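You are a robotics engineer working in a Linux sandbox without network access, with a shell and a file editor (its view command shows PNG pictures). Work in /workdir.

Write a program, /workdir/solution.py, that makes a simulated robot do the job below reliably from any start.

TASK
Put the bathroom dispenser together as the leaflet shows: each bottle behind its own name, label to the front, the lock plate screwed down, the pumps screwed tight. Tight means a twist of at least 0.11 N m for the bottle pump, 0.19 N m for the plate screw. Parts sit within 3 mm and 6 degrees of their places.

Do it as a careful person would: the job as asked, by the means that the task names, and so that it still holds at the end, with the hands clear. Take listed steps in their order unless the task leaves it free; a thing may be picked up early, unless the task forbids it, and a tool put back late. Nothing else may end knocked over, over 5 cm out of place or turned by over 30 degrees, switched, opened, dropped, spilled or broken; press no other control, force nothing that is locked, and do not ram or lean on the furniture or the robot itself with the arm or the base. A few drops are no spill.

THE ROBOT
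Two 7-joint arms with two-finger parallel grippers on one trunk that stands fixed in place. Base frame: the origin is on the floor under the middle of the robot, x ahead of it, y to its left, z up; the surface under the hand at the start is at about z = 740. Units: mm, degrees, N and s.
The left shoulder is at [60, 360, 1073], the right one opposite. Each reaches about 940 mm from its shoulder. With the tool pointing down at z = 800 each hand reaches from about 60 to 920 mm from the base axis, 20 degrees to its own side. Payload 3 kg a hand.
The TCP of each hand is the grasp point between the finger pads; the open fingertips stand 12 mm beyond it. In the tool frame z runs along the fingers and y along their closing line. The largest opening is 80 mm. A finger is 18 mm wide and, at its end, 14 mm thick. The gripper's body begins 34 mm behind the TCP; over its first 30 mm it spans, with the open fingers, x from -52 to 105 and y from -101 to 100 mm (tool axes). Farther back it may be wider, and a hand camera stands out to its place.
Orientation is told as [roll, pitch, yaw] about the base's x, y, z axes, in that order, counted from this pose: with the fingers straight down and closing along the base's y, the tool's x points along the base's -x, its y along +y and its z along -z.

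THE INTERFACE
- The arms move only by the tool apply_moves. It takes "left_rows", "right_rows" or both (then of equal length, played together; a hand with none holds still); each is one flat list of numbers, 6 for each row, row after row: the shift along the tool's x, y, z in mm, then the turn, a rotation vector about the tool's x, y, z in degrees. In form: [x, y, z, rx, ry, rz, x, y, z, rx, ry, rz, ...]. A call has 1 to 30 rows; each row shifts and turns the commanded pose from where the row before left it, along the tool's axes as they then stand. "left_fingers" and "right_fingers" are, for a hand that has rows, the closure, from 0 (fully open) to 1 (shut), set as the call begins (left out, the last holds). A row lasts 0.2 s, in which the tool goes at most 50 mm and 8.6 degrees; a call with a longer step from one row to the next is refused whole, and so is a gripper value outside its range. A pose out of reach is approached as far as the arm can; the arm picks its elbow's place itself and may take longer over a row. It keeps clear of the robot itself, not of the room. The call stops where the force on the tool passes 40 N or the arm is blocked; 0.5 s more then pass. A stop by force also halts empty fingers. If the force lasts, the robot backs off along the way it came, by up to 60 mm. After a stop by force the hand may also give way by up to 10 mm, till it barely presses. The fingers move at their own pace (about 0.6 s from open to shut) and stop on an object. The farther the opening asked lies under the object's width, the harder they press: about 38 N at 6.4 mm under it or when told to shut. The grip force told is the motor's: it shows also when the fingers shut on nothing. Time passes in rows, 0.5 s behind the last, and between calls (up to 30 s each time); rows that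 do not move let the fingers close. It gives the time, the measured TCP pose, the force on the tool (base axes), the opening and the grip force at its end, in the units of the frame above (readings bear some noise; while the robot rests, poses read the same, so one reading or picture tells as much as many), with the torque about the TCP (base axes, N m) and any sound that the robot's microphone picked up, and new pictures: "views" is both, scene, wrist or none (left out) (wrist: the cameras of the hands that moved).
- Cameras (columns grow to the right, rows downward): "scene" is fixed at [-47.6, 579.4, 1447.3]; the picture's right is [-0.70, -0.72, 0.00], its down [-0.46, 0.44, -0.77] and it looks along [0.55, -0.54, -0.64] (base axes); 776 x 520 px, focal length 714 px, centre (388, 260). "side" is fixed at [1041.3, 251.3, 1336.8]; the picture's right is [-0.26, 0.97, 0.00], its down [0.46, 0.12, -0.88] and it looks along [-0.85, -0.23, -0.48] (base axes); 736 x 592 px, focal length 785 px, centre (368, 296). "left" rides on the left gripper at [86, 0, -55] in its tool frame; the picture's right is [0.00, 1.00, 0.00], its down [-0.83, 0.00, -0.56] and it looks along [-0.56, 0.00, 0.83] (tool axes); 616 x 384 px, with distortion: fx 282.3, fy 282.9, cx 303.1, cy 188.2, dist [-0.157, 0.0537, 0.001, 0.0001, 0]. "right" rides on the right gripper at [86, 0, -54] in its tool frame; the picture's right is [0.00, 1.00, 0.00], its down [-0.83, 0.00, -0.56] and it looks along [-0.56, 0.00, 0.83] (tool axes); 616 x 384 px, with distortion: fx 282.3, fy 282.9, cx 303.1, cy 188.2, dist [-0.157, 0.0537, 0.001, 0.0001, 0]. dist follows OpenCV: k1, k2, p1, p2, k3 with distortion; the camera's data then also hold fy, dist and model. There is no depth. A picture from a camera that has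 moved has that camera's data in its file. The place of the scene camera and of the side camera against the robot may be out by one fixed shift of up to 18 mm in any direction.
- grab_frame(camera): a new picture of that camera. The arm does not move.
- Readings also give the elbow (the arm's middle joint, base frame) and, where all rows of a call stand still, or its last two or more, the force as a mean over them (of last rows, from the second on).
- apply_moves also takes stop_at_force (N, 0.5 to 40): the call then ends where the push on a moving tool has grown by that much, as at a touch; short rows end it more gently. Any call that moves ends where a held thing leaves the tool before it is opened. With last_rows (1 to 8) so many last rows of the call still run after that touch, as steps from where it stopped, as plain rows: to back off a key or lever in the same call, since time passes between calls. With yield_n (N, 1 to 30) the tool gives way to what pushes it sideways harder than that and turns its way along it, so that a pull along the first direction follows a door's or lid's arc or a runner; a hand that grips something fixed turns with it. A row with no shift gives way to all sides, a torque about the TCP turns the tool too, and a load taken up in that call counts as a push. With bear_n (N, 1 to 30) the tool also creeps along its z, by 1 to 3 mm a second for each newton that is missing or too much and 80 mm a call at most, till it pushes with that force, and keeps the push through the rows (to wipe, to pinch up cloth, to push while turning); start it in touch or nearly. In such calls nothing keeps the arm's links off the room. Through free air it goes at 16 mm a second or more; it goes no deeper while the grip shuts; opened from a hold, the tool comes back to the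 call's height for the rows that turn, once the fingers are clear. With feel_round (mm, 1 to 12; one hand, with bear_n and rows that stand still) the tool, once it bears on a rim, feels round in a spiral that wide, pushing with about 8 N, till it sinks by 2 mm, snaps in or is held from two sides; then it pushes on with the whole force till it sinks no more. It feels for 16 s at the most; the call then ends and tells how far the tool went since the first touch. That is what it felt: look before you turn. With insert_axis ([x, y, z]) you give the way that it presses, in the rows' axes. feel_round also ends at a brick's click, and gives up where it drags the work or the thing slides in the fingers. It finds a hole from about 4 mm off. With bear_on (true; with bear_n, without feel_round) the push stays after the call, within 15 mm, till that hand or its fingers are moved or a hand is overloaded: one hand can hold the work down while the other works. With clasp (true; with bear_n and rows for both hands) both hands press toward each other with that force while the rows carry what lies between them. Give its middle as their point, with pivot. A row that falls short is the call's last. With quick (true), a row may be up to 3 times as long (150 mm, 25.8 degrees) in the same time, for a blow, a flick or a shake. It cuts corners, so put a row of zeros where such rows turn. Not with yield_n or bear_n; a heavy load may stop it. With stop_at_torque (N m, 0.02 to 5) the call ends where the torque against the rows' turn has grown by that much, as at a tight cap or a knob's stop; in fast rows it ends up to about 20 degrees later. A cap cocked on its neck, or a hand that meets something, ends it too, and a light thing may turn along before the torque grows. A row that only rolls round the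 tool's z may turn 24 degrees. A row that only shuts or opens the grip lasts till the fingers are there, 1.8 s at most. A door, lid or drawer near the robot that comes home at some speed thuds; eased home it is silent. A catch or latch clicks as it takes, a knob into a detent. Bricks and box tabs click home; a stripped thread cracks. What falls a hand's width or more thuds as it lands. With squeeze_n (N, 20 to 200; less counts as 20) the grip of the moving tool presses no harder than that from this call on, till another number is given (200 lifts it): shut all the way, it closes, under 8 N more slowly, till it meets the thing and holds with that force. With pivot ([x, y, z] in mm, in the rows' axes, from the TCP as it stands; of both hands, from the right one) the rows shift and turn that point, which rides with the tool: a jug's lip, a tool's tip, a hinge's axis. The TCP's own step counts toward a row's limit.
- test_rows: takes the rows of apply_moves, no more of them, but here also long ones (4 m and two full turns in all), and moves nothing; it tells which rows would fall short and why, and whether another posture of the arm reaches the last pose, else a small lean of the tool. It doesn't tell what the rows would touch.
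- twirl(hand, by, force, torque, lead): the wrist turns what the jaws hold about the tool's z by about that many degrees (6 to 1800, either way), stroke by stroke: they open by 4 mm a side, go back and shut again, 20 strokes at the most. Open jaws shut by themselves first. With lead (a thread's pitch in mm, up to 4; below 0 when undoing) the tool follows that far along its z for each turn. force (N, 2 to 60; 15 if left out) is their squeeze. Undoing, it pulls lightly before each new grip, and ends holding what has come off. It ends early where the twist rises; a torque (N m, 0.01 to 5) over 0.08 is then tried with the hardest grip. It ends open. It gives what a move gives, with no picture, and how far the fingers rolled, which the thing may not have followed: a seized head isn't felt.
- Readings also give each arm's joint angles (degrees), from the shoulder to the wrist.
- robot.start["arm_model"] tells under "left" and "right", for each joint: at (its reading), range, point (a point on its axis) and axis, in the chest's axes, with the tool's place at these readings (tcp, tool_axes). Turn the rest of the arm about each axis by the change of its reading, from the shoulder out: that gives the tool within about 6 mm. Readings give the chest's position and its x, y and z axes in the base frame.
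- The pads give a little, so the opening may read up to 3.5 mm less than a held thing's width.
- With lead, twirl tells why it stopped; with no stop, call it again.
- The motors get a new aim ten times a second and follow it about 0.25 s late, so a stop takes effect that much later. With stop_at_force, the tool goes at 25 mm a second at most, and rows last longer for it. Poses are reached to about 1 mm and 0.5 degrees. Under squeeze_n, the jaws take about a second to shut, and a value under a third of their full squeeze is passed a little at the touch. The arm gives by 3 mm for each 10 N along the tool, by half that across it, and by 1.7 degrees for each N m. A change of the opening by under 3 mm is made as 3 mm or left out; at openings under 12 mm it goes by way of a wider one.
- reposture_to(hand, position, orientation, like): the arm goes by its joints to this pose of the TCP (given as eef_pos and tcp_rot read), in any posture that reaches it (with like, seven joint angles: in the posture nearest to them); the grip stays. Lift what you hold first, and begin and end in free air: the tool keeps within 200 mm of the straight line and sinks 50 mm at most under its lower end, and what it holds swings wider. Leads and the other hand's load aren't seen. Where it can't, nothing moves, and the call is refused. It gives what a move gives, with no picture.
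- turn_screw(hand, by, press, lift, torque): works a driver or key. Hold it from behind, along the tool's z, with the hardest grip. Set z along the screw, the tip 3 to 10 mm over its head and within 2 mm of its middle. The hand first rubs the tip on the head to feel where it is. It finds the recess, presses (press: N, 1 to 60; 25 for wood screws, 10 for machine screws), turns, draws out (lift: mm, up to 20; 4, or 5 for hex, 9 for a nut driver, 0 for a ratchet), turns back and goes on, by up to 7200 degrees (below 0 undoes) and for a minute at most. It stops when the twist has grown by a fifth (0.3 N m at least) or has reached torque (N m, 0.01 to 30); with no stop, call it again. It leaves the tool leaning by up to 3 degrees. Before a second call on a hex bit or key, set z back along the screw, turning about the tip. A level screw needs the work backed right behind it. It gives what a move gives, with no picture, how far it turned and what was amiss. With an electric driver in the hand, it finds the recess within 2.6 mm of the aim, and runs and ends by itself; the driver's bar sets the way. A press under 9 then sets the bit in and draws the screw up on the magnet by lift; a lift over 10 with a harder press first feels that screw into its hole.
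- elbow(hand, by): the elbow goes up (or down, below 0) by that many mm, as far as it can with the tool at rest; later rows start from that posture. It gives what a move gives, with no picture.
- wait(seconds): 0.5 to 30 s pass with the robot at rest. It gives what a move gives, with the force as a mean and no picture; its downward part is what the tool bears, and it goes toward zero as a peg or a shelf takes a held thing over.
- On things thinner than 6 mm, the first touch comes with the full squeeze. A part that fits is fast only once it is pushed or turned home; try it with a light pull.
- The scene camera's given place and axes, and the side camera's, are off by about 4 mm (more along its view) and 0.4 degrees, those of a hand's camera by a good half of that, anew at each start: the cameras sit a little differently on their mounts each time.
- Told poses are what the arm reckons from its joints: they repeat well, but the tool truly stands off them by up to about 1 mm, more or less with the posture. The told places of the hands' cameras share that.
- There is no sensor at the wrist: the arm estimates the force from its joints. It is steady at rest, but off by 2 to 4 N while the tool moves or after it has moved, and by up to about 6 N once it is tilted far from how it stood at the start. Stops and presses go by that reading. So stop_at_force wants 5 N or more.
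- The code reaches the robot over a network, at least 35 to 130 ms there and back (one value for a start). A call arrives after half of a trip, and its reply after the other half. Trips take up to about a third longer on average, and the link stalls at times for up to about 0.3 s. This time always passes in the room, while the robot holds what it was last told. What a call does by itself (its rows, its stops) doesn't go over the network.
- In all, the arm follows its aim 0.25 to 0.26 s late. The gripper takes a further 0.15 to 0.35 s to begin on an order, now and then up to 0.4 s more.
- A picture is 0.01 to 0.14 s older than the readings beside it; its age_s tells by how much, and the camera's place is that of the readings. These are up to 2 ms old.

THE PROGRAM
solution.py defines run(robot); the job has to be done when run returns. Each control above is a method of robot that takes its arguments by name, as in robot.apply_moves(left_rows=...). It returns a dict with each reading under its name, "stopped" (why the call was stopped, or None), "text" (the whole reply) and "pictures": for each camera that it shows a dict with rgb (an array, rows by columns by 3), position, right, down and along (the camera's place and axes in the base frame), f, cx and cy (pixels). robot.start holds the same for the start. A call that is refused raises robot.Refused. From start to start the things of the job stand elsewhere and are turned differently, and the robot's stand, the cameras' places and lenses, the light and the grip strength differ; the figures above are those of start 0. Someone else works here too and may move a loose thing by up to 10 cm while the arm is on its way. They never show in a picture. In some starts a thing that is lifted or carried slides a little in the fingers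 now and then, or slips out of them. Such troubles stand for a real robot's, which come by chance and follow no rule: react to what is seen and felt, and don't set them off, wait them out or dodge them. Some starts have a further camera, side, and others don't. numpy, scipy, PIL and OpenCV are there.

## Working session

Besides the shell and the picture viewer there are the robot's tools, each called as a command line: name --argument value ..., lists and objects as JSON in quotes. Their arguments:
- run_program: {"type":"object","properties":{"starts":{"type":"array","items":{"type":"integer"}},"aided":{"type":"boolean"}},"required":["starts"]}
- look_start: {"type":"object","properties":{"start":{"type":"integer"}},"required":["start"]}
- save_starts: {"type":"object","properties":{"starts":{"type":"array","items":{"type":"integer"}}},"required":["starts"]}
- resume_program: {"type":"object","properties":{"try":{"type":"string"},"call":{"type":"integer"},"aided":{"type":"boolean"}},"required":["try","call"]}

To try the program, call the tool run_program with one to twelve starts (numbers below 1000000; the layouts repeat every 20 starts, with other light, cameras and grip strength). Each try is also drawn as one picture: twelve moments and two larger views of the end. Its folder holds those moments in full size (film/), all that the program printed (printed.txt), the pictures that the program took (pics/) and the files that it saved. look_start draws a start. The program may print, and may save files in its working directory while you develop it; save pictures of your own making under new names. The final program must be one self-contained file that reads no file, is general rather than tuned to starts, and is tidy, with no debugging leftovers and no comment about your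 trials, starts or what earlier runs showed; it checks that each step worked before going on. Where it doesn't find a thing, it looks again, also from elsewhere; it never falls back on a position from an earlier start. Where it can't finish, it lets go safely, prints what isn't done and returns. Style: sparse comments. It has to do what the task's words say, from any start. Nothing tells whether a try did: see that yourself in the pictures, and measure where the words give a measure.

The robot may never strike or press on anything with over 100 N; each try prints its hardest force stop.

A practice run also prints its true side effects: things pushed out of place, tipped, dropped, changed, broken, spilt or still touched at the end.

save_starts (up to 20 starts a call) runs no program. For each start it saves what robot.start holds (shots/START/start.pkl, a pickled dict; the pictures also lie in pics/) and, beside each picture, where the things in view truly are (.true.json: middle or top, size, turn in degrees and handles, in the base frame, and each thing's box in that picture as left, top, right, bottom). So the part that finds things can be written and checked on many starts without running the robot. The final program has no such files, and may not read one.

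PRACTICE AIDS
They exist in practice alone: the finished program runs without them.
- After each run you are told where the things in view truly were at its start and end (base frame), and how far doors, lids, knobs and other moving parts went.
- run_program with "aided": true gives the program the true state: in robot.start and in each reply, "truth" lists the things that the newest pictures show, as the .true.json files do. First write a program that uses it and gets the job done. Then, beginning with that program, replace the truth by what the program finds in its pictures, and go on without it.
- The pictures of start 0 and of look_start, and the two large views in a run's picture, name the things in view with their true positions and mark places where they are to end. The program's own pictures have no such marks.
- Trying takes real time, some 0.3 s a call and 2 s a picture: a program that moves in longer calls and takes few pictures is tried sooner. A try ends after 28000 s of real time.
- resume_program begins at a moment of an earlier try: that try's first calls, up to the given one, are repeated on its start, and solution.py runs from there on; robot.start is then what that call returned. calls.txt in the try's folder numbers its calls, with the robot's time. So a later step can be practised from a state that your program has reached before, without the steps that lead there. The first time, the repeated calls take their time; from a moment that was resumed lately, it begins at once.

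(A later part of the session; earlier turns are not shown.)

View /workdir/runs/072_start119/film.png

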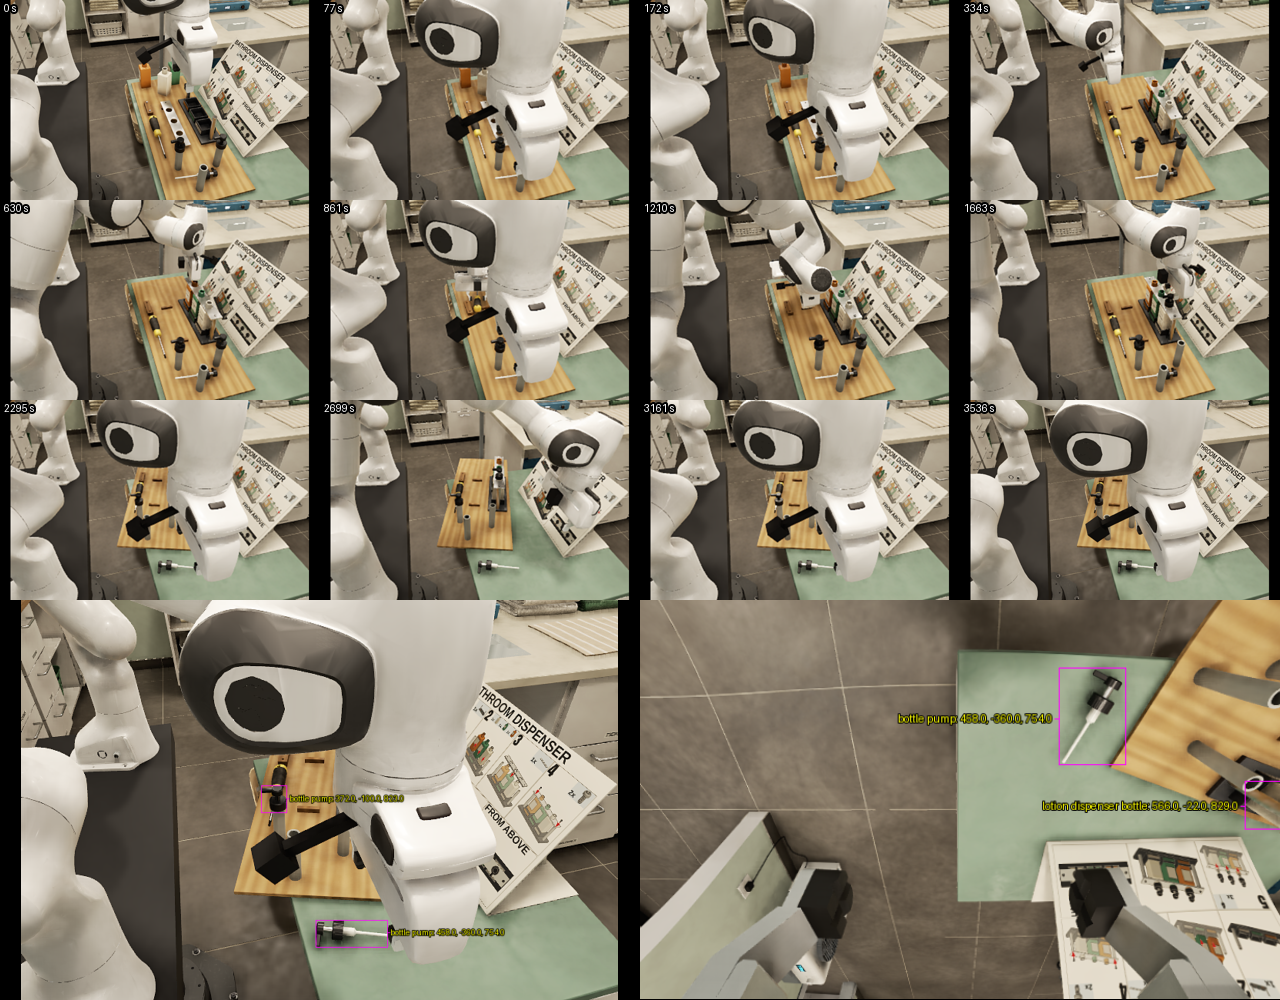

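```bash
cd /workdir; sed -n 877,992p runs/072_start119/log.txt | cut -c1-190
```

```text
1718 ===== put a pump on the shower gel bottle call 963
1718 # set_pump shower gel bottle call 963
1718   plan pump ('0.19', 'right', 'yaw 0') 0.1s
1718   plan pump None 0.0s
1718 # find pump call 963
1722  view 175 right [ 492.  -335.   972.4] [0.3, 18.2, 30.0] q [ 20  -3 -14 135  -8  65 -19] elb [ 128 -356 1392]
1722   fit pump       m0.38 v175 [ 457.  -354.   862.8] yaw 0.0 tilt 0.0 d [-0.9  1.1  0. ] 0.0  | err  -1.5   0.0 -11.7 tyaw -11 tilt 5
1727  view 176 right [ 470.7 -380.7  975.3] [0.0, -13.8, 120.0] q [  26  -13  -33  145    5   54 -129] elb [  76 -403 1396]
1727   fit pump       m0.26 v176 [ 456.4 -355.3  862.8] yaw 0.0 tilt 0.0 d [-1.5 -0.2  0. ] 0.0  | err  -2.1  -1.3 -11.7 tyaw -11 tilt 5
1727   fit pump       m0.42 v176 [ 449.6 -347.1  862.8] yaw 0.0 tilt 0.0 d [-8.3  8.   0. ] 0.0  | err  -8.9   6.9 -11.7 tyaw -11 tilt 5
1731  view 177 right [ 481.8 -354.4  964.6] [0.2, 18.0, 0.1] q [ 19  -3 -18 136  -1  64   1] elb [ 126 -365 1393]
1738  view 178 right [ 542.3 -355.2  964.4] [0.0, -13.9, 179.9] q [  18    5  -17  128    2   62 -181] elb [ 166 -352 1382]
1741  view 179 right [ 496.3 -433.8  964.1] [0.1, -14.2, 119.8] q [  10   -4  -23  139   10   55 -139] elb [ 116 -383 1394]
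1741 # spot pump   call 973
1741   fit pump       m0.25 v177,178,179 [ 456.7 -354.1  862.8] yaw 0.0 tilt 0.0 d [-1.4  0.5  0. ] 0.0  | err  -1.8  -0.1 -11.7 tyaw -11 tilt 5
1741   fit pump       m0.28 v177,178,179 [ 319.5 -483.7  830.4] yaw 14.1 tilt 50.5 d [14.3  3.6  2.3] 32.8  | err -163.7 -130.8 -29.6 tyaw -11 tilt 5
1759  view 180 right [ 527.7 -344.6 1013.8] [-0.3, 17.9, 89.9] q [ 18  -8 -11 137 -24  56 -68] elb [  98 -364 1397]
1763  view 181 right [ 618.3 -369.9  964.3] [0.0, -14.2, -180.0] q [   9   17  -11  111    3   67 -183] elb [ 228 -349 1353]
1766  view 182 right [ 528.  -459.7  964.1] [0.0, -13.9, 90.0] q [   4   -1  -20  136   17   50 -118] elb [ 133 -383 1390]
1766 # spot pump   call 979
1766   fit pump       m0.24 v180,181,182 [ 455.7 -353.9  862.8] yaw 0.0 tilt 0.0 d [-2.3  0.7  0. ] 0.0  | err  -2.8   0.1 -11.7 tyaw -11 tilt 5
1766   fit pump       m0.33 v180,181,182 [ 375.8 -354.5  743.6] yaw 88.8 tilt 87.0 d [  2.3   8.8 -22.7] 7.9  | err -82.9 -39.6 -96.3 tyaw -11 tilt 5
1785  view 183 right [ 580.8 -149.8 1009.3] [-0.1, -0.2, 179.9] q [  22    6    0  120    0   54 -158] elb [ 168 -317 1378]
1789  view 184 right [ 527.6 -240.3  963.5] [0.0, -14.1, 90.1] q [ 16  -3  -5 140  21  42 -94] elb [ 125 -348 1393]
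1793  view 185 right [ 474.8 -149.4 1008.5] [-0.1, -0.3, 0.2] q [ 19 -10   8 140   1  50  26] elb [  82 -340 1398]
1793 # spot pump   call 985
1793   fit pump       m0.16 v183,184,185 [617.2 -80.1 905.3] yaw -0.1 tilt 0.0 d [ 5.8 -0.2  0. ] 0.0  | err   5.7 140.9   5.8 tyaw -1 tilt 0
1793   fit pump       m0.17 v183,184,185 [ 611.7 -148.9  905.3] yaw -0.1 tilt 0.0 d [0.3 1.  0. ] 0.0  | err   0.2  72.1   5.8 tyaw -1 tilt 0
1793   fit pump       m0.19 v183,184,185 [ 299.  -244.1  808.3] yaw 17.5 tilt 74.6 d [-13.2   9.8  -1.9] 17.4  | err -190.3 104.1 -40.2 tyaw -11 tilt 5
1793   fit pump       m0.22 v183,184,185 [ 314.3 -239.5  825.8] yaw -64.8 tilt 45.3 d [-15.3   7.5  -2.2] 14.0  | err -160.0 100.1 -39.1 tyaw -11 tilt 5
1793   fit pump       m0.24 v183,184,185 [ 312.2 -259.8  818.4] yaw 48.6 tilt 51.1 d [ 3.4 -5.9  4.3] 27.7  | err -164.3  76.0 -42.5 tyaw -11 tilt 5
1793   fit pump       m0.28 v183,184,185 [ 332.8 -252.9  844.3] yaw -78.7 tilt 36.2 d [-0.3 -5.9 -0.5] 10.5  | err -141.9  98.3 -23.5 tyaw -11 tilt 5
1817  view 186 left [527.4 102.8 966.5] [0.2, -0.2, -90.0] q [ 10   6  19 129  -2  46 -60] elb [ 162  315 1380]
1820  view 187 left [618.1  68.9 964.4] [0.0, -13.8, 179.9] q [   3   30   28   94   -7   71 -148] elb [ 279  311 1310]
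1826  view 188 left [436.1  70.2 965.2] [-0.1, -14.2, 0.1] q [ 16  -8  23 148 -12  29  50] elb [  83  320 1396]
1826 # spot pump   call 993
1826   fit pump       m0.06 v186,187,188 [362.9  -6.2 766.3] yaw 109.8 tilt 90.0 d [2.1 0.6 0. ] 4.8  | err -223.2 179.6 -96.5 tyaw -1 tilt 0
1826   fit pump       m0.13 v186,187,188 [378.1 -21.1 766.3] yaw 101.3 tilt 90.0 d [2.7 0.3 0. ] 5.3  | err -225.0 160.0 -96.5 tyaw -1 tilt 0
1826   fit pump       m0.62 v186,187,188 [708.8 -34.9 772.3] yaw 172.7 tilt 88.9 d [ 5.6 -7.3  6. ] 5.5  | err 143.7 187.0 -90.9 tyaw -1 tilt 0
1846  view 189 left [689.7 -36.6 962.9] [-0.1, -0.1, 0.0] q [ 20  43  18  72 -14  66  39] elb [ 309  244 1249]
1846   fit pump       m0.35 v189 [706.  -39.9 772.3] yaw 168.6 tilt 88.9 d [-2.8 -4.9  0. ] 4.1  | err 140.8 179.2 -90.9 tyaw -1 tilt 0
1849  view 190 left [675.6  37.8 964.8] [0.0, -13.9, -59.7] q [ -5  31  36 102 -15  41 -25] elb [ 285  332 1308]
1849   fit pump       m0.36 v190 [709.1 -42.6 772.3] yaw 173.3 tilt 88.9 d [ 0.3 -7.6  0. ] 0.7  | err 144.0 179.8 -90.9 tyaw -1 tilt 0
1849 PRINT Could not put a pump on the shower gel bottle: the pump was not found.
1858 # find holder call 1006
1865  view 191 right [ 534.9 -195.3  963.1] [-0.1, -13.8, 30.0] q [ 25  -3  -6 145   5  25 -15] elb [ 122 -341 1393]
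1865   fit holder     m0.99 v191 [ 611.5 -150.1  749.8] yaw -0.2 tilt 0.0 d [ 0.2 -0.1  0. ] 0.1  | err  -0.5   0.9   1.8 tyaw 0 tilt 0
1865 ===== put a pump on the shower gel bottle call 1009
1865 # set_pump shower gel bottle call 1009
1865   plan pump None 0.0s
1865 # find pump call 1009
1867  view 192 right [ 555.1 -394.1  964.8] [-0.1, 17.9, 29.9] q [ 14   8 -15 124  -8  64 -27] elb [ 182 -352 1376]
1867   fit pump       m0.95 v192 [ 539.  -412.5  766.3] yaw -6.4 tilt 90.0 d [ 0.1 -0.2  0. ] 0.0  | err  -0.6   0.8  -0.5 tyaw 174 tilt 90
1870  view 193 right [ 532.9 -414.8  961.8] [-0.2, -0.1, 0.2] q [ 11  -3 -18 140  -2  43  -5] elb [ 124 -373 1393]
1875  view 194 right [ 591.  -430.7  962.1] [0.1, -0.1, 150.0] q [   7    6  -15  128    2   46 -159] elb [ 176 -367 1378]
1878  view 195 right [ 563.7 -504.6  963.7] [-0.1, -13.8, 90.1] q [   1    7  -20  127   19   53 -122] elb [ 174 -388 1378]
1878   fit pump       m0.85 v193,194,195 [ 538.9 -412.3  766.3] yaw -6.4 tilt 90.0 d [-0.1  0.1  0. ] 0.0  | err  -0.7   0.9  -0.5 tyaw 174 tilt 90
1878 @ lag 0.6 | err  -0.7   0.9  -0.4 tyaw 174 tilt 90
1878 # stand_up pump   call 1017
1878 # fetch pump  call 1017
1878   plan pump None 0.0s
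1878 # shift pump  call 1017
1878 # pick pump  call 1017
1913  view 196 right [ 542.  -404.   962.1] [0.2, 0.0, -176.3] q [   6   -2  -12  138   -1   43 -188] elb [ 132 -369 1392]
1913   fit pump       m0.93 v196 [ 538.8 -412.   766.3] yaw -6.2 tilt 90.0 d [-0.1  0.3  0. ] 0.2  | err  -0.8   1.1  -0.4 tyaw 174 tilt 90
1915  view 197 right [ 542.1 -403.9  806.8] [-0.2, 0.1, -176.2] q [   9   20  -12  140   12   21 -198] elb [ 244 -349 1342]
1915   fit pump       m0.82 v197 [ 538.4 -412.6  766.3] yaw -6.4 tilt 90.0 d [-0.4 -0.6  0. ] 0.2  | err  -1.2   0.7  -0.4 tyaw 174 tilt 90
1919   settle -> None r [ 541.4 -404.7  806.4] [0.3, -0.1, -176.2] F [1.4, 1.1, -0.5] Tz 0.25 w 71.6
1921   sink -> False r [ 540.9 -404.2  770.4] [0.2, -0.1, -176.2] F [0.5, 0.3, 0.6] Tz 0.24 w 71.6
1923   shut w 32.3
1923   close_on -> None r [ 540.9 -404.2  770.4] [0.2, -0.1, -176.7] F [0.7, 0.1, -0.1] Tz 0.24 w 32.3
1923   is_caught -> False r [ 540.9 -404.2  770.4] [0.2, -0.1, -176.7] F [0.7, 0.1, -0.1] Tz 0.24 w 32.3
1924 # set_down right  call 1029
1924   low way [ 541.4 -404.6  895.3] [476.9  36.5 895.3] [476.9  36.5 895.3] [476.9  36.5 895.3] [476.9  36.5 795.4]
1935    >> stopped in row 18 (right hand): the force on the tool passed its limit at 40 N (the readings are from after the stop); the command
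1935 PRINT Could not put a pump on the shower gel bottle: the right arm was stopped: stopped in row 18 (right hand): the force on the tool passed its limit at 40 N (the readings are from aft
1941   is_caught -> False r [476.7  38.2 842.6] [-0.1, 0.0, 90.2] F [-2.1, 0.5, -0.7] Tz 0.21 w 31.7
1944 # find_load call 1038
1944  view 198 right [ 483.1   38.5 1003.3] [0.0, 0.0, 90.2] q [ 43  10   0 116   0  54 -47] elb [ 158 -268 1371]
1944   fit pump       m0.41 v198 [ 483.   38. 1000.] yaw -89.7 tilt 90.0 d [-0.1  0.1  0.8] 0.1 HELD | err   7.7  -6.5   2.3 tyaw 110 tilt 87
1944   fit pump       m0.51 v198 [ 482.9   35.4 1003.1] yaw -89.7 tilt 92.9 d [-0.2 -2.5  3.9] 2.9 HELD | err   7.7  -9.0   7.4 tyaw 110 tilt 87
1944   fit pump       m0.54 v198 [ 482.9   35.4 1003.1] yaw -89.7 tilt 92.9 d [-0.2 -2.5  3.9] 2.9 HELD | err   7.7  -9.0   7.4 tyaw 110 tilt 87
1944 # find holder call 1039
1954  view 199 left [ 534.5 -111.4  965.3] [-0.2, -13.8, -30.0] q [  1  31  49 108 -39  43  40] elb [ 269  294 1315]
1954   fit holder     m0.01 v199 [ 611.9 -151.   749.8] yaw -4.3 tilt 0.0 d [ 0.3 -0.9  0. ] 4.2  | err  23.9 -195.0   1.8 tyaw -18 tilt 0
1958  view 200 left [ 633.4 -141.   962.5] [0.1, 0.1, -150.1] q [ 10  61  58  62 -49  79 -90] elb [ 341  239 1188]
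1958   fit holder     m0.01 v200 [ 612.4 -151.4  749.8] yaw 0.3 tilt 0.0 d [ 0.9 -1.3  0. ] 0.4  | err  24.4 -195.4   1.8 tyaw -18 tilt 0
1962  view 201 left [611.1 -59.2 964.7] [-0.2, -14.0, -90.0] q [-15  48  62  97 -37  53 -34] elb [ 329  358 1258]
1968  view 202 left [ 624.9 -123.8  966.7] [-0.1, 18.0, 59.8] q [ 11  46  36  77  -8  61 102] elb [ 318  258 1246]
1971  view 203 left [ 520.1 -149.   964.9] [-0.1, -14.1, 0.0] q [ 18  31  37 100 -38  51  73] elb [ 254  245 1309]
1971 # spot holder   call 1050
1971   fit holder     m0.50 v201,202,203 [557.7 -47.5 749.8] yaw -18.4 tilt 0.0 d [ 1.  -1.1  0. ] 0.4  | err -30.3 -91.5   1.8 tyaw -18 tilt 0
1971   fit holder     m0.53 v201,202,203 [561.7 -35.6 749.8] yaw -18.4 tilt 0.0 d [-0.4 -1.4  0. ] 0.0  | err -26.3 -79.6   1.8 tyaw -18 tilt 0
1971   fit holder     m0.55 v201,202,203 [571.7  -5.5 749.8] yaw -18.3 tilt 0.0 d [0.8 2.2 0. ] 0.0  | err -16.3 -49.5   1.8 tyaw -18 tilt 0
1971   fit holder     m0.57 v201,202,203 [575.4   5.7 749.8] yaw -18.4 tilt 0.0 d [ 0. -0.  0.] 0.0  | err -12.6 -38.3   1.8 tyaw -18 tilt 0
1971   fit holder     m0.58 v201,202,203 [578.   13.3 749.8] yaw -18.4 tilt 0.0 d [-1.8 -5.6  0. ] 0.0  | err -10.0 -30.7   1.8 tyaw -18 tilt 0
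1971   fit holder     m0.73 v201,202,203 [585.6  36.3 749.8] yaw -18.4 tilt 0.0 d [1.4 4.  0. ] 0.0  | err  -2.4  -7.7   1.8 tyaw -18 tilt 0
1971   fit holder     m1.00 v201,202,203 [588.5  44.8 749.8] yaw -18.4 tilt 0.0 d [-0.1 -0.7  0. ] 0.0  | err   0.5   0.8   1.8 tyaw -18 tilt 0
1975  view 204 left [511.9  85.6 964.2] [-0.1, -14.0, -29.9] q [-18   1  50 140  -2  26   3] elb [ 136  319 1388]
1975   fit holder     m1.00 v204 [588.3  44.5 749.8] yaw -18.4 tilt 0.0 d [-0.2 -0.3  0. ] 0.0  | err   0.3   0.5   1.8 tyaw -18 tilt 0
1975 ===== put a pump on the shower gel bottle call 1052
1975 # set_pump shower gel bottle call 1052
1975 # find pump call 1052
1975 # stand_up pump   call 1052
1975 # fetch pump  call 1052
1975 # set_down right  call 1052
1975 # hover   call 1052
1981    >> heard: thud
1981    >> stopped in row 9 (right hand): the held thing left the tool; the commanded pose is now the measured one
1981 PRINT Could not put a pump on the shower gel bottle: the right arm was stopped: stopped in row 9 (right hand): the held thing left the tool; the commanded pose is now the measured one.
1990 # find holder call 1063
1997  view 205 right [560.8  55.7 962.4] [0.1, 0.1, -30.1] q [ 30  24  11 102  -5  54  73] elb [ 229 -244 1327]
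1997   fit holder     m1.00 v205 [587.5  45.2 749.8] yaw -18.5 tilt 0.0 d [-0.8  0.7  0. ] 0.1  | err  -0.5   1.2   1.8 tyaw -18 tilt 0
1997 ===== put a pump on the shower gel bottle call 1066
1997 # set_pump shower gel bottle call 1066
1997 # find pump call 1066
```

```bash
cd /workdir; cat dev/src/g_job.py | sed -n 1,420p
```

```text
# ---------------------------------------------------------------- moving things

APPROACH = 130.0
STEEP, FLAT_HAND = 58.0, 105.0
Plan = namedtuple("Plan", "cost hand grasp")


def anything(hand, grasp):
    return 0.0


def turned(seat):
    """A seat for a round thing, at all yaws."""
    return [Thing(None, compose(seat.local, upright((0, 0, 0), yaw)), carrier=seat.carrier) for yaw in range(0, 360, 30)]


def room_at(spot, cloud, enough):
    return np.linalg.norm((cloud - spot)[:, :2], axis=1).min(initial=enough)


def room_between(given, taken):
    """The gap between two hands while a thing passes from one grasp to the other."""
    shapes = [Thing(gripper(round(opening)), backed(given.pose, back))
              for opening, back in ((given.width, 0), (given.opening, 0), (given.opening, 40))]
    obstacles = Obstacles(shapes)
    return min(obstacles.clearance(gripper(taken.opening), backed(taken.pose, back)) for back in (0, 30, 60))


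class Mover(Finder):
    """Chooses hands and grasps, and takes things up. A purpose tells what it costs to go on with a hand and a grasp."""

    def to_seats(self, thing, seats, tilt=None, only=None):
        """With a tilt, rough grasps will do too, as long as the hand ends up leaning no more than that."""
        obstacles = self.scene.obstacles(thing)

        def purpose(hand, grasp):
            if only not in (None, hand) or grasp.rough and not tilt:
                return np.inf
            poses = [raised(compose(seat.pose, grasp.pose), 4 * grasp.rough) for seat in seats]
            poses = [pose for pose in poses if -pose[1][2, 2] > np.cos(np.radians(tilt or 90))]
            awkward = [4 * ramp(R[2, 2], -0.5, 0) for _, R in poses]
            return (hand.ease(poses, [grasp] * len(poses), obstacles) + awkward).min(initial=np.inf)

        return purpose

    def to_hands(self, wanted):
        def purpose(hand, grasp):
            gap = max((room_between(grasp, end) for end in wanted.get(hand.other, ())), default=0)
            return 3 * ramp(-gap, -12, -4) if gap > 4 else np.inf

        return purpose

    def plan(self, thing, purpose, start=None, grasps=None):
        """The easiest hand and grasp for a purpose, or None."""
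        ghost, obstacles = Thing(thing.model, start or thing.pose), self.scene.obstacles(thing)
        grasps = [grasp for grasp in grasps or self.scene.grasps(ghost) if -grip_on(ghost, grasp)[1][2, 2] > 0.5]
        tools, itself, best = [grip_on(ghost, grasp) for grasp in grasps], Obstacles([ghost]), Plan(np.inf, None, None)
        for hand in self.hands:
            if not hand.load:
                costs = hand.ease(tools, grasps, obstacles) + [grasp.cost for grasp in grasps]
                for i in np.argsort(costs):
                    if costs[i] < best.cost and itself.clearance(gripper(grasps[i].opening), tools[i]) > 1:
                        best = min(best, Plan(costs[i] + purpose(hand, grasps[i]), hand, grasps[i]), key=lambda plan: plan.cost)
        return best if best.hand else None

    def take(self, thing, plan):
        if not plan:
            for hand in self.hands:
                hand.misses.clear()
            raise Trouble(f"no hand can get at the {thing.name}")
        plan.hand.other.park()
        plan.hand.pick(thing, plan.grasp)
        return plan.hand

    def free_spots(self, thing, lying):
        """Groups of seats on open parts of the board, the nearest and roomiest first."""
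        model, obstacles = thing.model, self.scene.obstacles(thing)
        tall = obstacles.cloud[obstacles.cloud[:, 2] > self.scene.floor + 45]
        stances = [(tilt, height) for tilt, height, _ in model.stances
                   if (tilt[2, 2] < 0.7) == lying and abs(height + (model.corners @ tilt[2]).min()) < 3]
        if lying:
            stances = [(spin(swing_between(Z, tilt[:, 2])) @ spin(Z * -thing.roll), height) for tilt, height in stances[:1]]
        pitch, overhang = 45, 0
        if model is PLATE:
            stances, pitch, overhang = [(LEVEL, REST_HEIGHT)], 30, 40
        spots = carry(self.board.pose, lattice(range(-90, 91, pitch), range(-270, 271, pitch), 0))
        for spot in sorted(spots, key=lambda spot: norm((spot - thing.middle)[:2]) - 8 * room_at(spot, tall, 120)):
            turns = [(spin(Z * yaw) @ self.board.R @ tilt, height) for yaw in range(0, 360, 45) for tilt, height in stances]
            seats = [Thing(model, (at_height(spot - R @ model.middle, self.scene.floor + height), R)) for R, height in turns]
            seats = [seat for seat in seats if self.scene.on_board(seat.corners, overhang).all()
                     and obstacles.clearance(model, raised(seat.pose, 10)) > 8]
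            if seats:
                yield seats

    def open_spot(self, elbow_room=0):
        """A point of bare board near its middle, and this far from tall things."""
        cloud = self.scene.obstacles().cloud
        tall = cloud[cloud[:, 2] > self.scene.floor + 45]
        spots = carry(self.board.pose, lattice(np.linspace(-60, 90, 6), np.arange(-240, 241, 30), 0))
        rooms = vec(*(room_at(spot, cloud, 70) + room_at(spot, tall, elbow_room) for spot in spots))
        return spots[np.argmin(np.linalg.norm(spots - self.board.p, axis=1) - 8 * rooms)]

    def set_down(self, hand, seats):
        thing, seat = hand.load, hand.easiest(seats)
        if seat.carrier:
            return hand.put_in(seat, 15 - thing.model.corners[:, 2].min(), 4)
        hand.other.park()
        hand.bring(raised(hand.holding_at(seat.pose), 25))
        if hand.lower(seat.pose) > 8 and not seat.lies:
            raise Trouble(f"the {thing.name} does not come to stand on the board")
        hand.leave(None)
        thing.pose, thing.found = seat.pose, not seat.lies and thing is not self.plate
        hand.withdraw(min(80, hand.width + 18))

    def put_aside(self, hand):
        """Leaves a hand's load where it is safe."""
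        thing = hand.load
        holes = [turned(seat) for seat in self.seats(thing) if thing in self.pumps + self.screws and self.is_free(seat, thing)]
        for stops in itertools.chain(holes, self.free_spots(thing, False), self.free_spots(thing, True)):
            if np.isfinite(self.to_seats(thing, stops, FLAT_HAND if stops[0].carrier else STEEP)(hand, hand.hold)):
                return self.set_down(hand, stops)
        raise Trouble(f"there is no room to put the {thing.name} down")

    def stand_up(self, thing, stops, tilt):
        self.set_down(self.fetch(thing, self.to_seats(thing, stops, tilt)), stops)
        self.find(thing)

    def rough_grasps(self, thing):
        """The most promising ways to get hold of a thing at all."""
        grasps = self.scene.grasps(thing) + list(self.scene.snatches(thing) if thing.tipped else thing.model.makeshifts)
        obstacles, tools = self.scene.obstacles(thing), [grip_on(thing, grasp) for grasp in grasps]
        costs = np.min([hand.ease(tools, grasps, obstacles) for hand in self.hands], axis=0) + [grasp.cost for grasp in grasps]
        grasps = [grasps[i] for i in np.argsort(costs)[:50] if np.isfinite(costs[i])]
        return [self.scene.centred(thing, grasp, obstacles) if grasp.start else grasp for grasp in grasps]

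    def shift(self, thing, purpose):
        """Moves a thing to where it can be taken up for a purpose."""
        grasps, options = self.rough_grasps(thing), []
        for stops in itertools.islice(self.free_spots(thing, thing.tipped), 14 if grasps else 0):
            for stop in stops:
                onward = self.plan(thing, purpose, stop.pose)
                if onward:
                    options.append((onward.cost + norm(stop.p - thing.p) / 300, stop))
        best = None
        for cost, stop in sorted(options, key=lambda option: option[0]):
            plan = (not best or cost < best[0] - 2) and self.plan(thing, self.to_seats(thing, [stop], STEEP), grasps=grasps)
            if plan and (not best or cost + plan.cost < best[0]):
                best = cost + plan.cost, plan, stop
        if best:
            self.set_down(self.take(thing, best[1]), [best[2]])
            self.find(thing)

    def pushers(self, thing, way):
        """The costs of pushing a thing this way with the shut fingers, and the poses from which they start."""
        itself, ahead, ground = Obstacles([thing]), unit(way), thing.corners[:, 2].min()
        levels = (0.8,) if thing in self.screws else (2, REST_HEIGHT + 3)
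        for turn, lean, level, aside in itertools.product(SIDES, (0, 20, -20, 40, -40, 52, -52), levels, (0, -6, 6)):
            point = at_height(thing.middle + aside * np.cross(Z, ahead), ground + level)
            p, R = fingertips_at(point, pointing(heading(way) + turn, lean))
            backs = (back for back in range(0, 200, 4) if itself.clearance(gripper(0), (p - back * ahead, R)) > 3)
            back = next(backs, 0)
            if back:
                yield abs(lean) / 20 + level / 10 + abs(aside) / 5, (p - back * ahead, R)

    def haul(self, plate):
        """Drags the plate lengthwise toward the open, left part of the board. Returns whether that could be done."""
        obstacles, ahead = self.scene.obstacles(plate), unit(at_height(plate.R[:, 1] * np.sign(plate.R[1, 1]), 0))

        def way_with(grasp):
            p, R = grip_on(plate, grasp)
            for way in np.outer(range(5, 206, 5), ahead):
                if (obstacles.clearance(gripper(grasp.opening), (p + way + 3 * Z, R)) < 3
                        or obstacles.clearance(PLATE, (plate.p + way + 18 * Z, plate.R)) < -2
                        or not self.scene.on_board((plate.middle + way + 100 * ahead)[None])):
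                    break
            return way - 5 * ahead

        def purpose(hand, grasp):
            (p, R), way = grip_on(plate, grasp), way_with(grasp)
            return 20 - norm(way) / 10 + hand.ease([(p + way + 3 * Z, R)], [grasp], obstacles)[0] if norm(way) > 9 else np.inf

        plan = self.plan(plate, purpose, grasps=PLATE_GRIPS)
        if plan:
            goal = plate.p + way_with(plan.grasp) + 3 * Z, plate.R
            hand = self.take(plate, plan)
            hand.sink(hand.holding_at(goal), 15)
            hand.leave(None)
            hand.withdraw(plan.grasp.opening)
            plate.found = False
            self.find(plate)
        return bool(plan)

    def sweep(self, thing, purpose, grasps=None):
        """Pushes a hemmed-in thing along the board to where there is more room."""
        if thing is self.plate and self.haul(thing):
            return
        scene, obstacles, shut = self.scene, self.scene.obstacles(thing), Grasp(None, 0, 0)
        tall = obstacles.cloud[obstacles.cloud[:, 2] > scene.floor + 45]
        least = min(0, obstacles.clearance(thing.model, raised(thing.pose, 2)) - 1.5)
        lengthwise = unit(at_height(thing.R[:, 2] + 1e-6, 0))
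        options = []
        for ahead in (lengthwise, -lengthwise, *ring(0 * Z, 1, 16) @ self.holder.R.T):
            for length in range(10, 251, 10):
                end = Thing(thing.model, raised((thing.p + length * ahead, thing.R), 2))
                gap = obstacles.clearance(thing.model, end.pose)
                if gap < least or scene.on_board(end.corners, -8).mean() < scene.on_board(thing.corners, -8).mean():
                    break
                if length in (30, 60, 100, 160, 250):
                    stuck = not self.plan(thing, purpose, (thing.p + length * ahead, thing.R), grasps)
                    options.append((length / 60 - room_at(end.middle, tall, 120) / 20 - gap / 10 + 7 * stuck, length * ahead))
        best = np.inf, None, None, None
        for base, way in sorted(options, key=lambda option: option[0]):
            pushers = [(cost, (p, R)) for cost, (p, R) in (self.pushers(thing, way) if base < best[0] - 2 else ())
                       if all(obstacles.clearance(gripper(0), (p + share * way, R)) > 1.5 for share in np.linspace(0, 1, 9))]
            for hand in (hand for hand in self.hands if pushers and not hand.load):
                costs = base + vec(*(cost for cost, _ in pushers))
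                for share in (0, 1):
                    costs += hand.ease([(p + share * way, R) for _, (p, R) in pushers], [shut] * len(pushers), obstacles) / 2
                best = min(best, (costs.min(), hand, pushers[costs.argmin()][1], way), key=lambda entry: entry[0])
        if best[1]:
            best[1].push(thing, *best[2:])
            self.find(thing)

    def shed(self, hand):
        """Lets a screw that sits anyhow in the fingers down on an open part of the board."""
        screw, spot = hand.load, self.open_spot(170)
        tools = [(spot + Z * FINGERTIP, pointing(yaw)) for yaw in range(0, 360, 30)]
        costs = hand.ease([raised(tool, 1) for tool in tools], [Grasp(None, 30, 0)] * len(tools), self.scene.obstacles())
        tool = tools[np.argmin(costs)]
        hand.other.park()
        hand.bring(raised(tool, 22))
        hand.sink(raised(tool, 1), 8, 1.5)
        hand.leave(None)
        screw.pose, screw.found = upright(spot), False
        hand.withdraw(30)

    def gather(self, screw, _):
        """Gets a hemmed-in screw out into the open."""
        if not self.plan(screw, anything, grasps=self.scene.pinches(screw)):
            self.sweep(screw, anything, self.scene.pinches(screw))
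        self.shed(self.take(screw, self.plan(screw, anything, grasps=self.scene.pinches(screw))))
        self.find(screw)

    def fetch(self, thing, purpose):
        """Takes a thing up for a purpose, first moving it to a better place if need be."""
        if thing.held:
            if np.isfinite(purpose(thing.carrier, thing.carrier.hold)):
                return thing.carrier
            self.put_aside(thing.carrier)
            self.find(thing)
        plan = self.plan(thing, purpose)
        for help_out in (self.gather,) if thing in self.screws else (self.shift, self.sweep):
            if not plan:
                help_out(thing, purpose)
                plan = self.plan(thing, purpose)
        return self.take(thing, plan)

    def meeting(self, thing, grips):
        """The cost and the pose of the best place over the board for two hands to hold a thing by these grips."""
        scene, obstacles = self.scene, self.scene.obstacles(thing)
        axes = [grips[hand][1][:, 2] for hand in self.hands]
        middle = np.mean([grips[hand][0] for hand in self.hands], axis=0)
        level = Rotation.align_vectors([(0, 1, -1), (0, -1, -1)], axes)[0].as_matrix()
        poses, costs = [], []
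        for x, y, yaw, lean in itertools.product((-75, -45, 0), (-60, 0, 60), (0, 25, -25), (0, 15, -15)):
            R = spin(Z * yaw) @ spin(X * lean) @ level
            p = vec(self.board.p[0] + x, y, 0) - R @ middle
            parts = [Thing(thing.model, (p, R))] + [Thing(gripper(60), compose((p, R), grip)) for grip in grips.values()]
            lowest = min(part.corners[:, 2].min() for part in parts)
            for height in (25, 70, 120, scene.ceiling - scene.floor + 10):
                poses.append((p + Z * (scene.floor + height - lowest), R))
                costs.append((carry(poses[-1], thing.model.middle)[2] - scene.floor) / 10 + 3 * (x < -60))
        tools = [[backed(compose(pose, grips[hand]), back) for pose in poses] for hand in self.hands for back in (0, APPROACH)]
        _, rooms, knuckles = zip(*(self.hands[i // 2].postures(row) for i, row in enumerate(tools)))
        costs = np.where(np.min(rooms, axis=0) > 5, costs - np.min(rooms, axis=0).clip(0, 25), np.inf)
        for i in np.argsort(costs)[:np.isfinite(costs).sum()]:
            if (obstacles.clearance(thing.model, poses[i]) > 12
                    and all(obstacles.clearance(gripper(60), row[i]) > 20 for row in tools)
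                    and all(obstacles.distance(row[i]) > WRIST_RADIUS + 20 for row in knuckles)):
                return costs[i], poses[i]
        return np.inf, None

    def hand_over(self, thing, grasps):
        """Passes a held thing to the other hand, which takes it by one of the grasps."""
        giver, taker = thing.carrier, thing.carrier.other
        options = []
        for grasp in grasps:
            gap = room_between(giver.hold, grasp)
            cost, pose = self.meeting(thing, {giver: giver.hold.pose, taker: grasp.pose}) if gap > 3 else (np.inf, None)
            options.append((cost - min(gap, 15) + 5 * grasp.cost, grasp, pose))
        _, grasp, pose = min(options, key=lambda option: option[0])
        if not pose:
            raise Trouble(f"the {thing.name} can't be passed to the {taker.name} hand")

        def before(back):
            return backed(compose(thing.pose, grasp.pose), back)

        taker.park()
        giver.bring(giver.holding_at(pose))
        taker.reach(before(APPROACH), grasp.opening)
        for back in (60, 0):
            taker.check(thing)
            if taker.sink(before(back)):
                raise Trouble(f"the fingers met something on their way to the {thing.name}")
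        taker.close_on(thing, grasp)
        giver.load = None
        giver.grip(giver.grasp.opening)
        giver.go(backed(giver.aim, APPROACH), step=20.0)
        giver.park()
        taker.feel_load()


# ---------------------------------------------------------------- the job

TRIES = 14
STROKE = 186.5
TOUCH_OFFSET = 0.8
SCREW_TWIST, PUMP_TWIST = 0.3, 0.16


def turn_since(before, after, about):
    """How far the tool has turned clockwise, seen from above."""
    return about + wrap(swing_twist(before)[1] - swing_twist(after)[1] - about)


def seat_over(points, z):
    """The pose whose y axis runs from the last point to the first."""
    return upright(at_height(np.mean(points, axis=0), z), heading(points[0] - points[-1]) - 90)


class Job(Mover):

    def __init__(self, link):
        super().__init__(link)
        self.done, self.redone, self.driver_home = set(), Counter(), None
        self.screw_in, self.proud, self.pump_on, self.to_turn = {}, {}, {}, {}

    def seat_bottle(self, bottle):
        seat = self.holder.seat(0, self.pocket[bottle], POCKET_FLOOR)
        waiting = [other for other in self.bottles if other not in self.done and other is not bottle]
        for thing in (self.holder, *waiting, bottle):
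            self.find(thing)
        if bottle.fallen:
            self.stand_up(bottle, sum(itertools.islice(self.free_spots(bottle, False), 4), []), STEEP)
        if not bottle.held:
            self.read_label(bottle)
        self.fetch(bottle, self.to_seats(bottle, [seat])).put_in(seat, POCKET_RIM - POCKET_FLOOR + 18, 18)
        bottle.pose = seat.pose
        view = self.look_at_side(bottle, 0)
        if not self.scene.shows(bottle, [view]):
            raise Trouble(f"the {bottle.name} does not stand in its pocket")
        bottle.pose = seat.pose
        if self.faces(bottle, [view]).get(0, 1) < PRINTED / 2:
            self.labelled.discard(bottle)
            raise Trouble(f"the {bottle.name} does not show its label")
        self.done.add(bottle)

    def plate_seats(self):
        return [self.holder.seat(0, 0, POST_HEIGHT, yaw=yaw) for yaw in (0, 180)]

    @property
    def plate_can_wait(self):
        """Whether it lies where the middle bottle won't hem it in."""
        return self.plate.found and not self.plate.held and (self.plate.p - self.holder.p)[1] > 170

    def take_plate(self):
        """While the left hand has a bottle to seat, the right one takes the plate, or else it is laid out for later."""
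        plate, seats = self.plate, self.plate_seats()
        self.find(plate)
        purpose = self.to_seats(plate, seats, only=self.right)
        if not (plate.held or self.plate_can_wait or self.plan(plate, purpose)):
            self.shift(plate, self.to_seats(plate, seats))
        if not self.plate_can_wait:
            self.fetch(plate, purpose)

    def measure_tops(self):
        """Locates the holder by its posts. Returns the middles of the necks, in the holder's frame."""
        def tops():
            return ([self.holder.at(0, y, POST_HEIGHT) for y in POSTS],
                    [self.holder.at(0, y, POCKET_FLOOR + BOTTLE_HEIGHT) for y in POCKETS])

        self.find(self.holder)
        hand = self.looker(self.holder.p)
        view = hand.look_at(np.vstack(tops()), self.holder, distances=(200, 240))
        hand.check(self.holder, view)
        self.holder.pose = seat_over([centre_of(POST_TOP, top, view, "post") for top in tops()[0]], self.holder.p[2])
        return carry(inverse(self.holder.pose), [centre_of(MOUTH, top, view, "neck") for top in tops()[1]])

    def lay_plate(self):
        necks = self.measure_tops()
        self.find(self.plate)
        hand = self.fetch(self.plate, self.to_seats(self.plate, self.plate_seats()))
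        seat = hand.easiest(self.plate_seats())
        over_necks = Thing(None, compose(seat_over(necks, POST_HEIGHT), (0 * Z, seat.local[1])), carrier=self.holder)
        height = necks[0][2] - POST_HEIGHT
        hand.hover(over_necks, height + 6)
        for _ in range(3):
            view = hand.view()
            hand.check(self.plate, view)
            view.moving.clear()
            guess = min(carry(self.holder.pose, necks), key=lambda neck: norm(neck - view.eye[0]))
            error = centre_of(MOUTH, guess, view, "neck") - guess
            self.holder.pose = self.holder.p + error, self.holder.R
            hand.settle(raised(hand.holding_at(over_necks.pose), height + 6), self.plate.local[0])
            if norm(error) < 1.5:
                break
        hand.lower_in(raised(over_necks.pose, height - 9), 5, np.inf)
        if not hand.sink(raised(hand.holding_at(seat.pose), 6), 15, 3.0):
            hand.settle(raised(hand.holding_at(seat.pose), 6), self.plate.local[0])
        hand.lower_in(seat.pose, 7)
        hand.leave(self.holder)
        hand.withdraw(hand.grasp.opening)
        self.plate.pose = self.plate_seats()[0].pose
        if not self.confirm(self.plate):
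            raise Trouble("the lock plate does not lie on its posts")
        self.done.add(self.plate)

    def spare(self, things, used, place):
```

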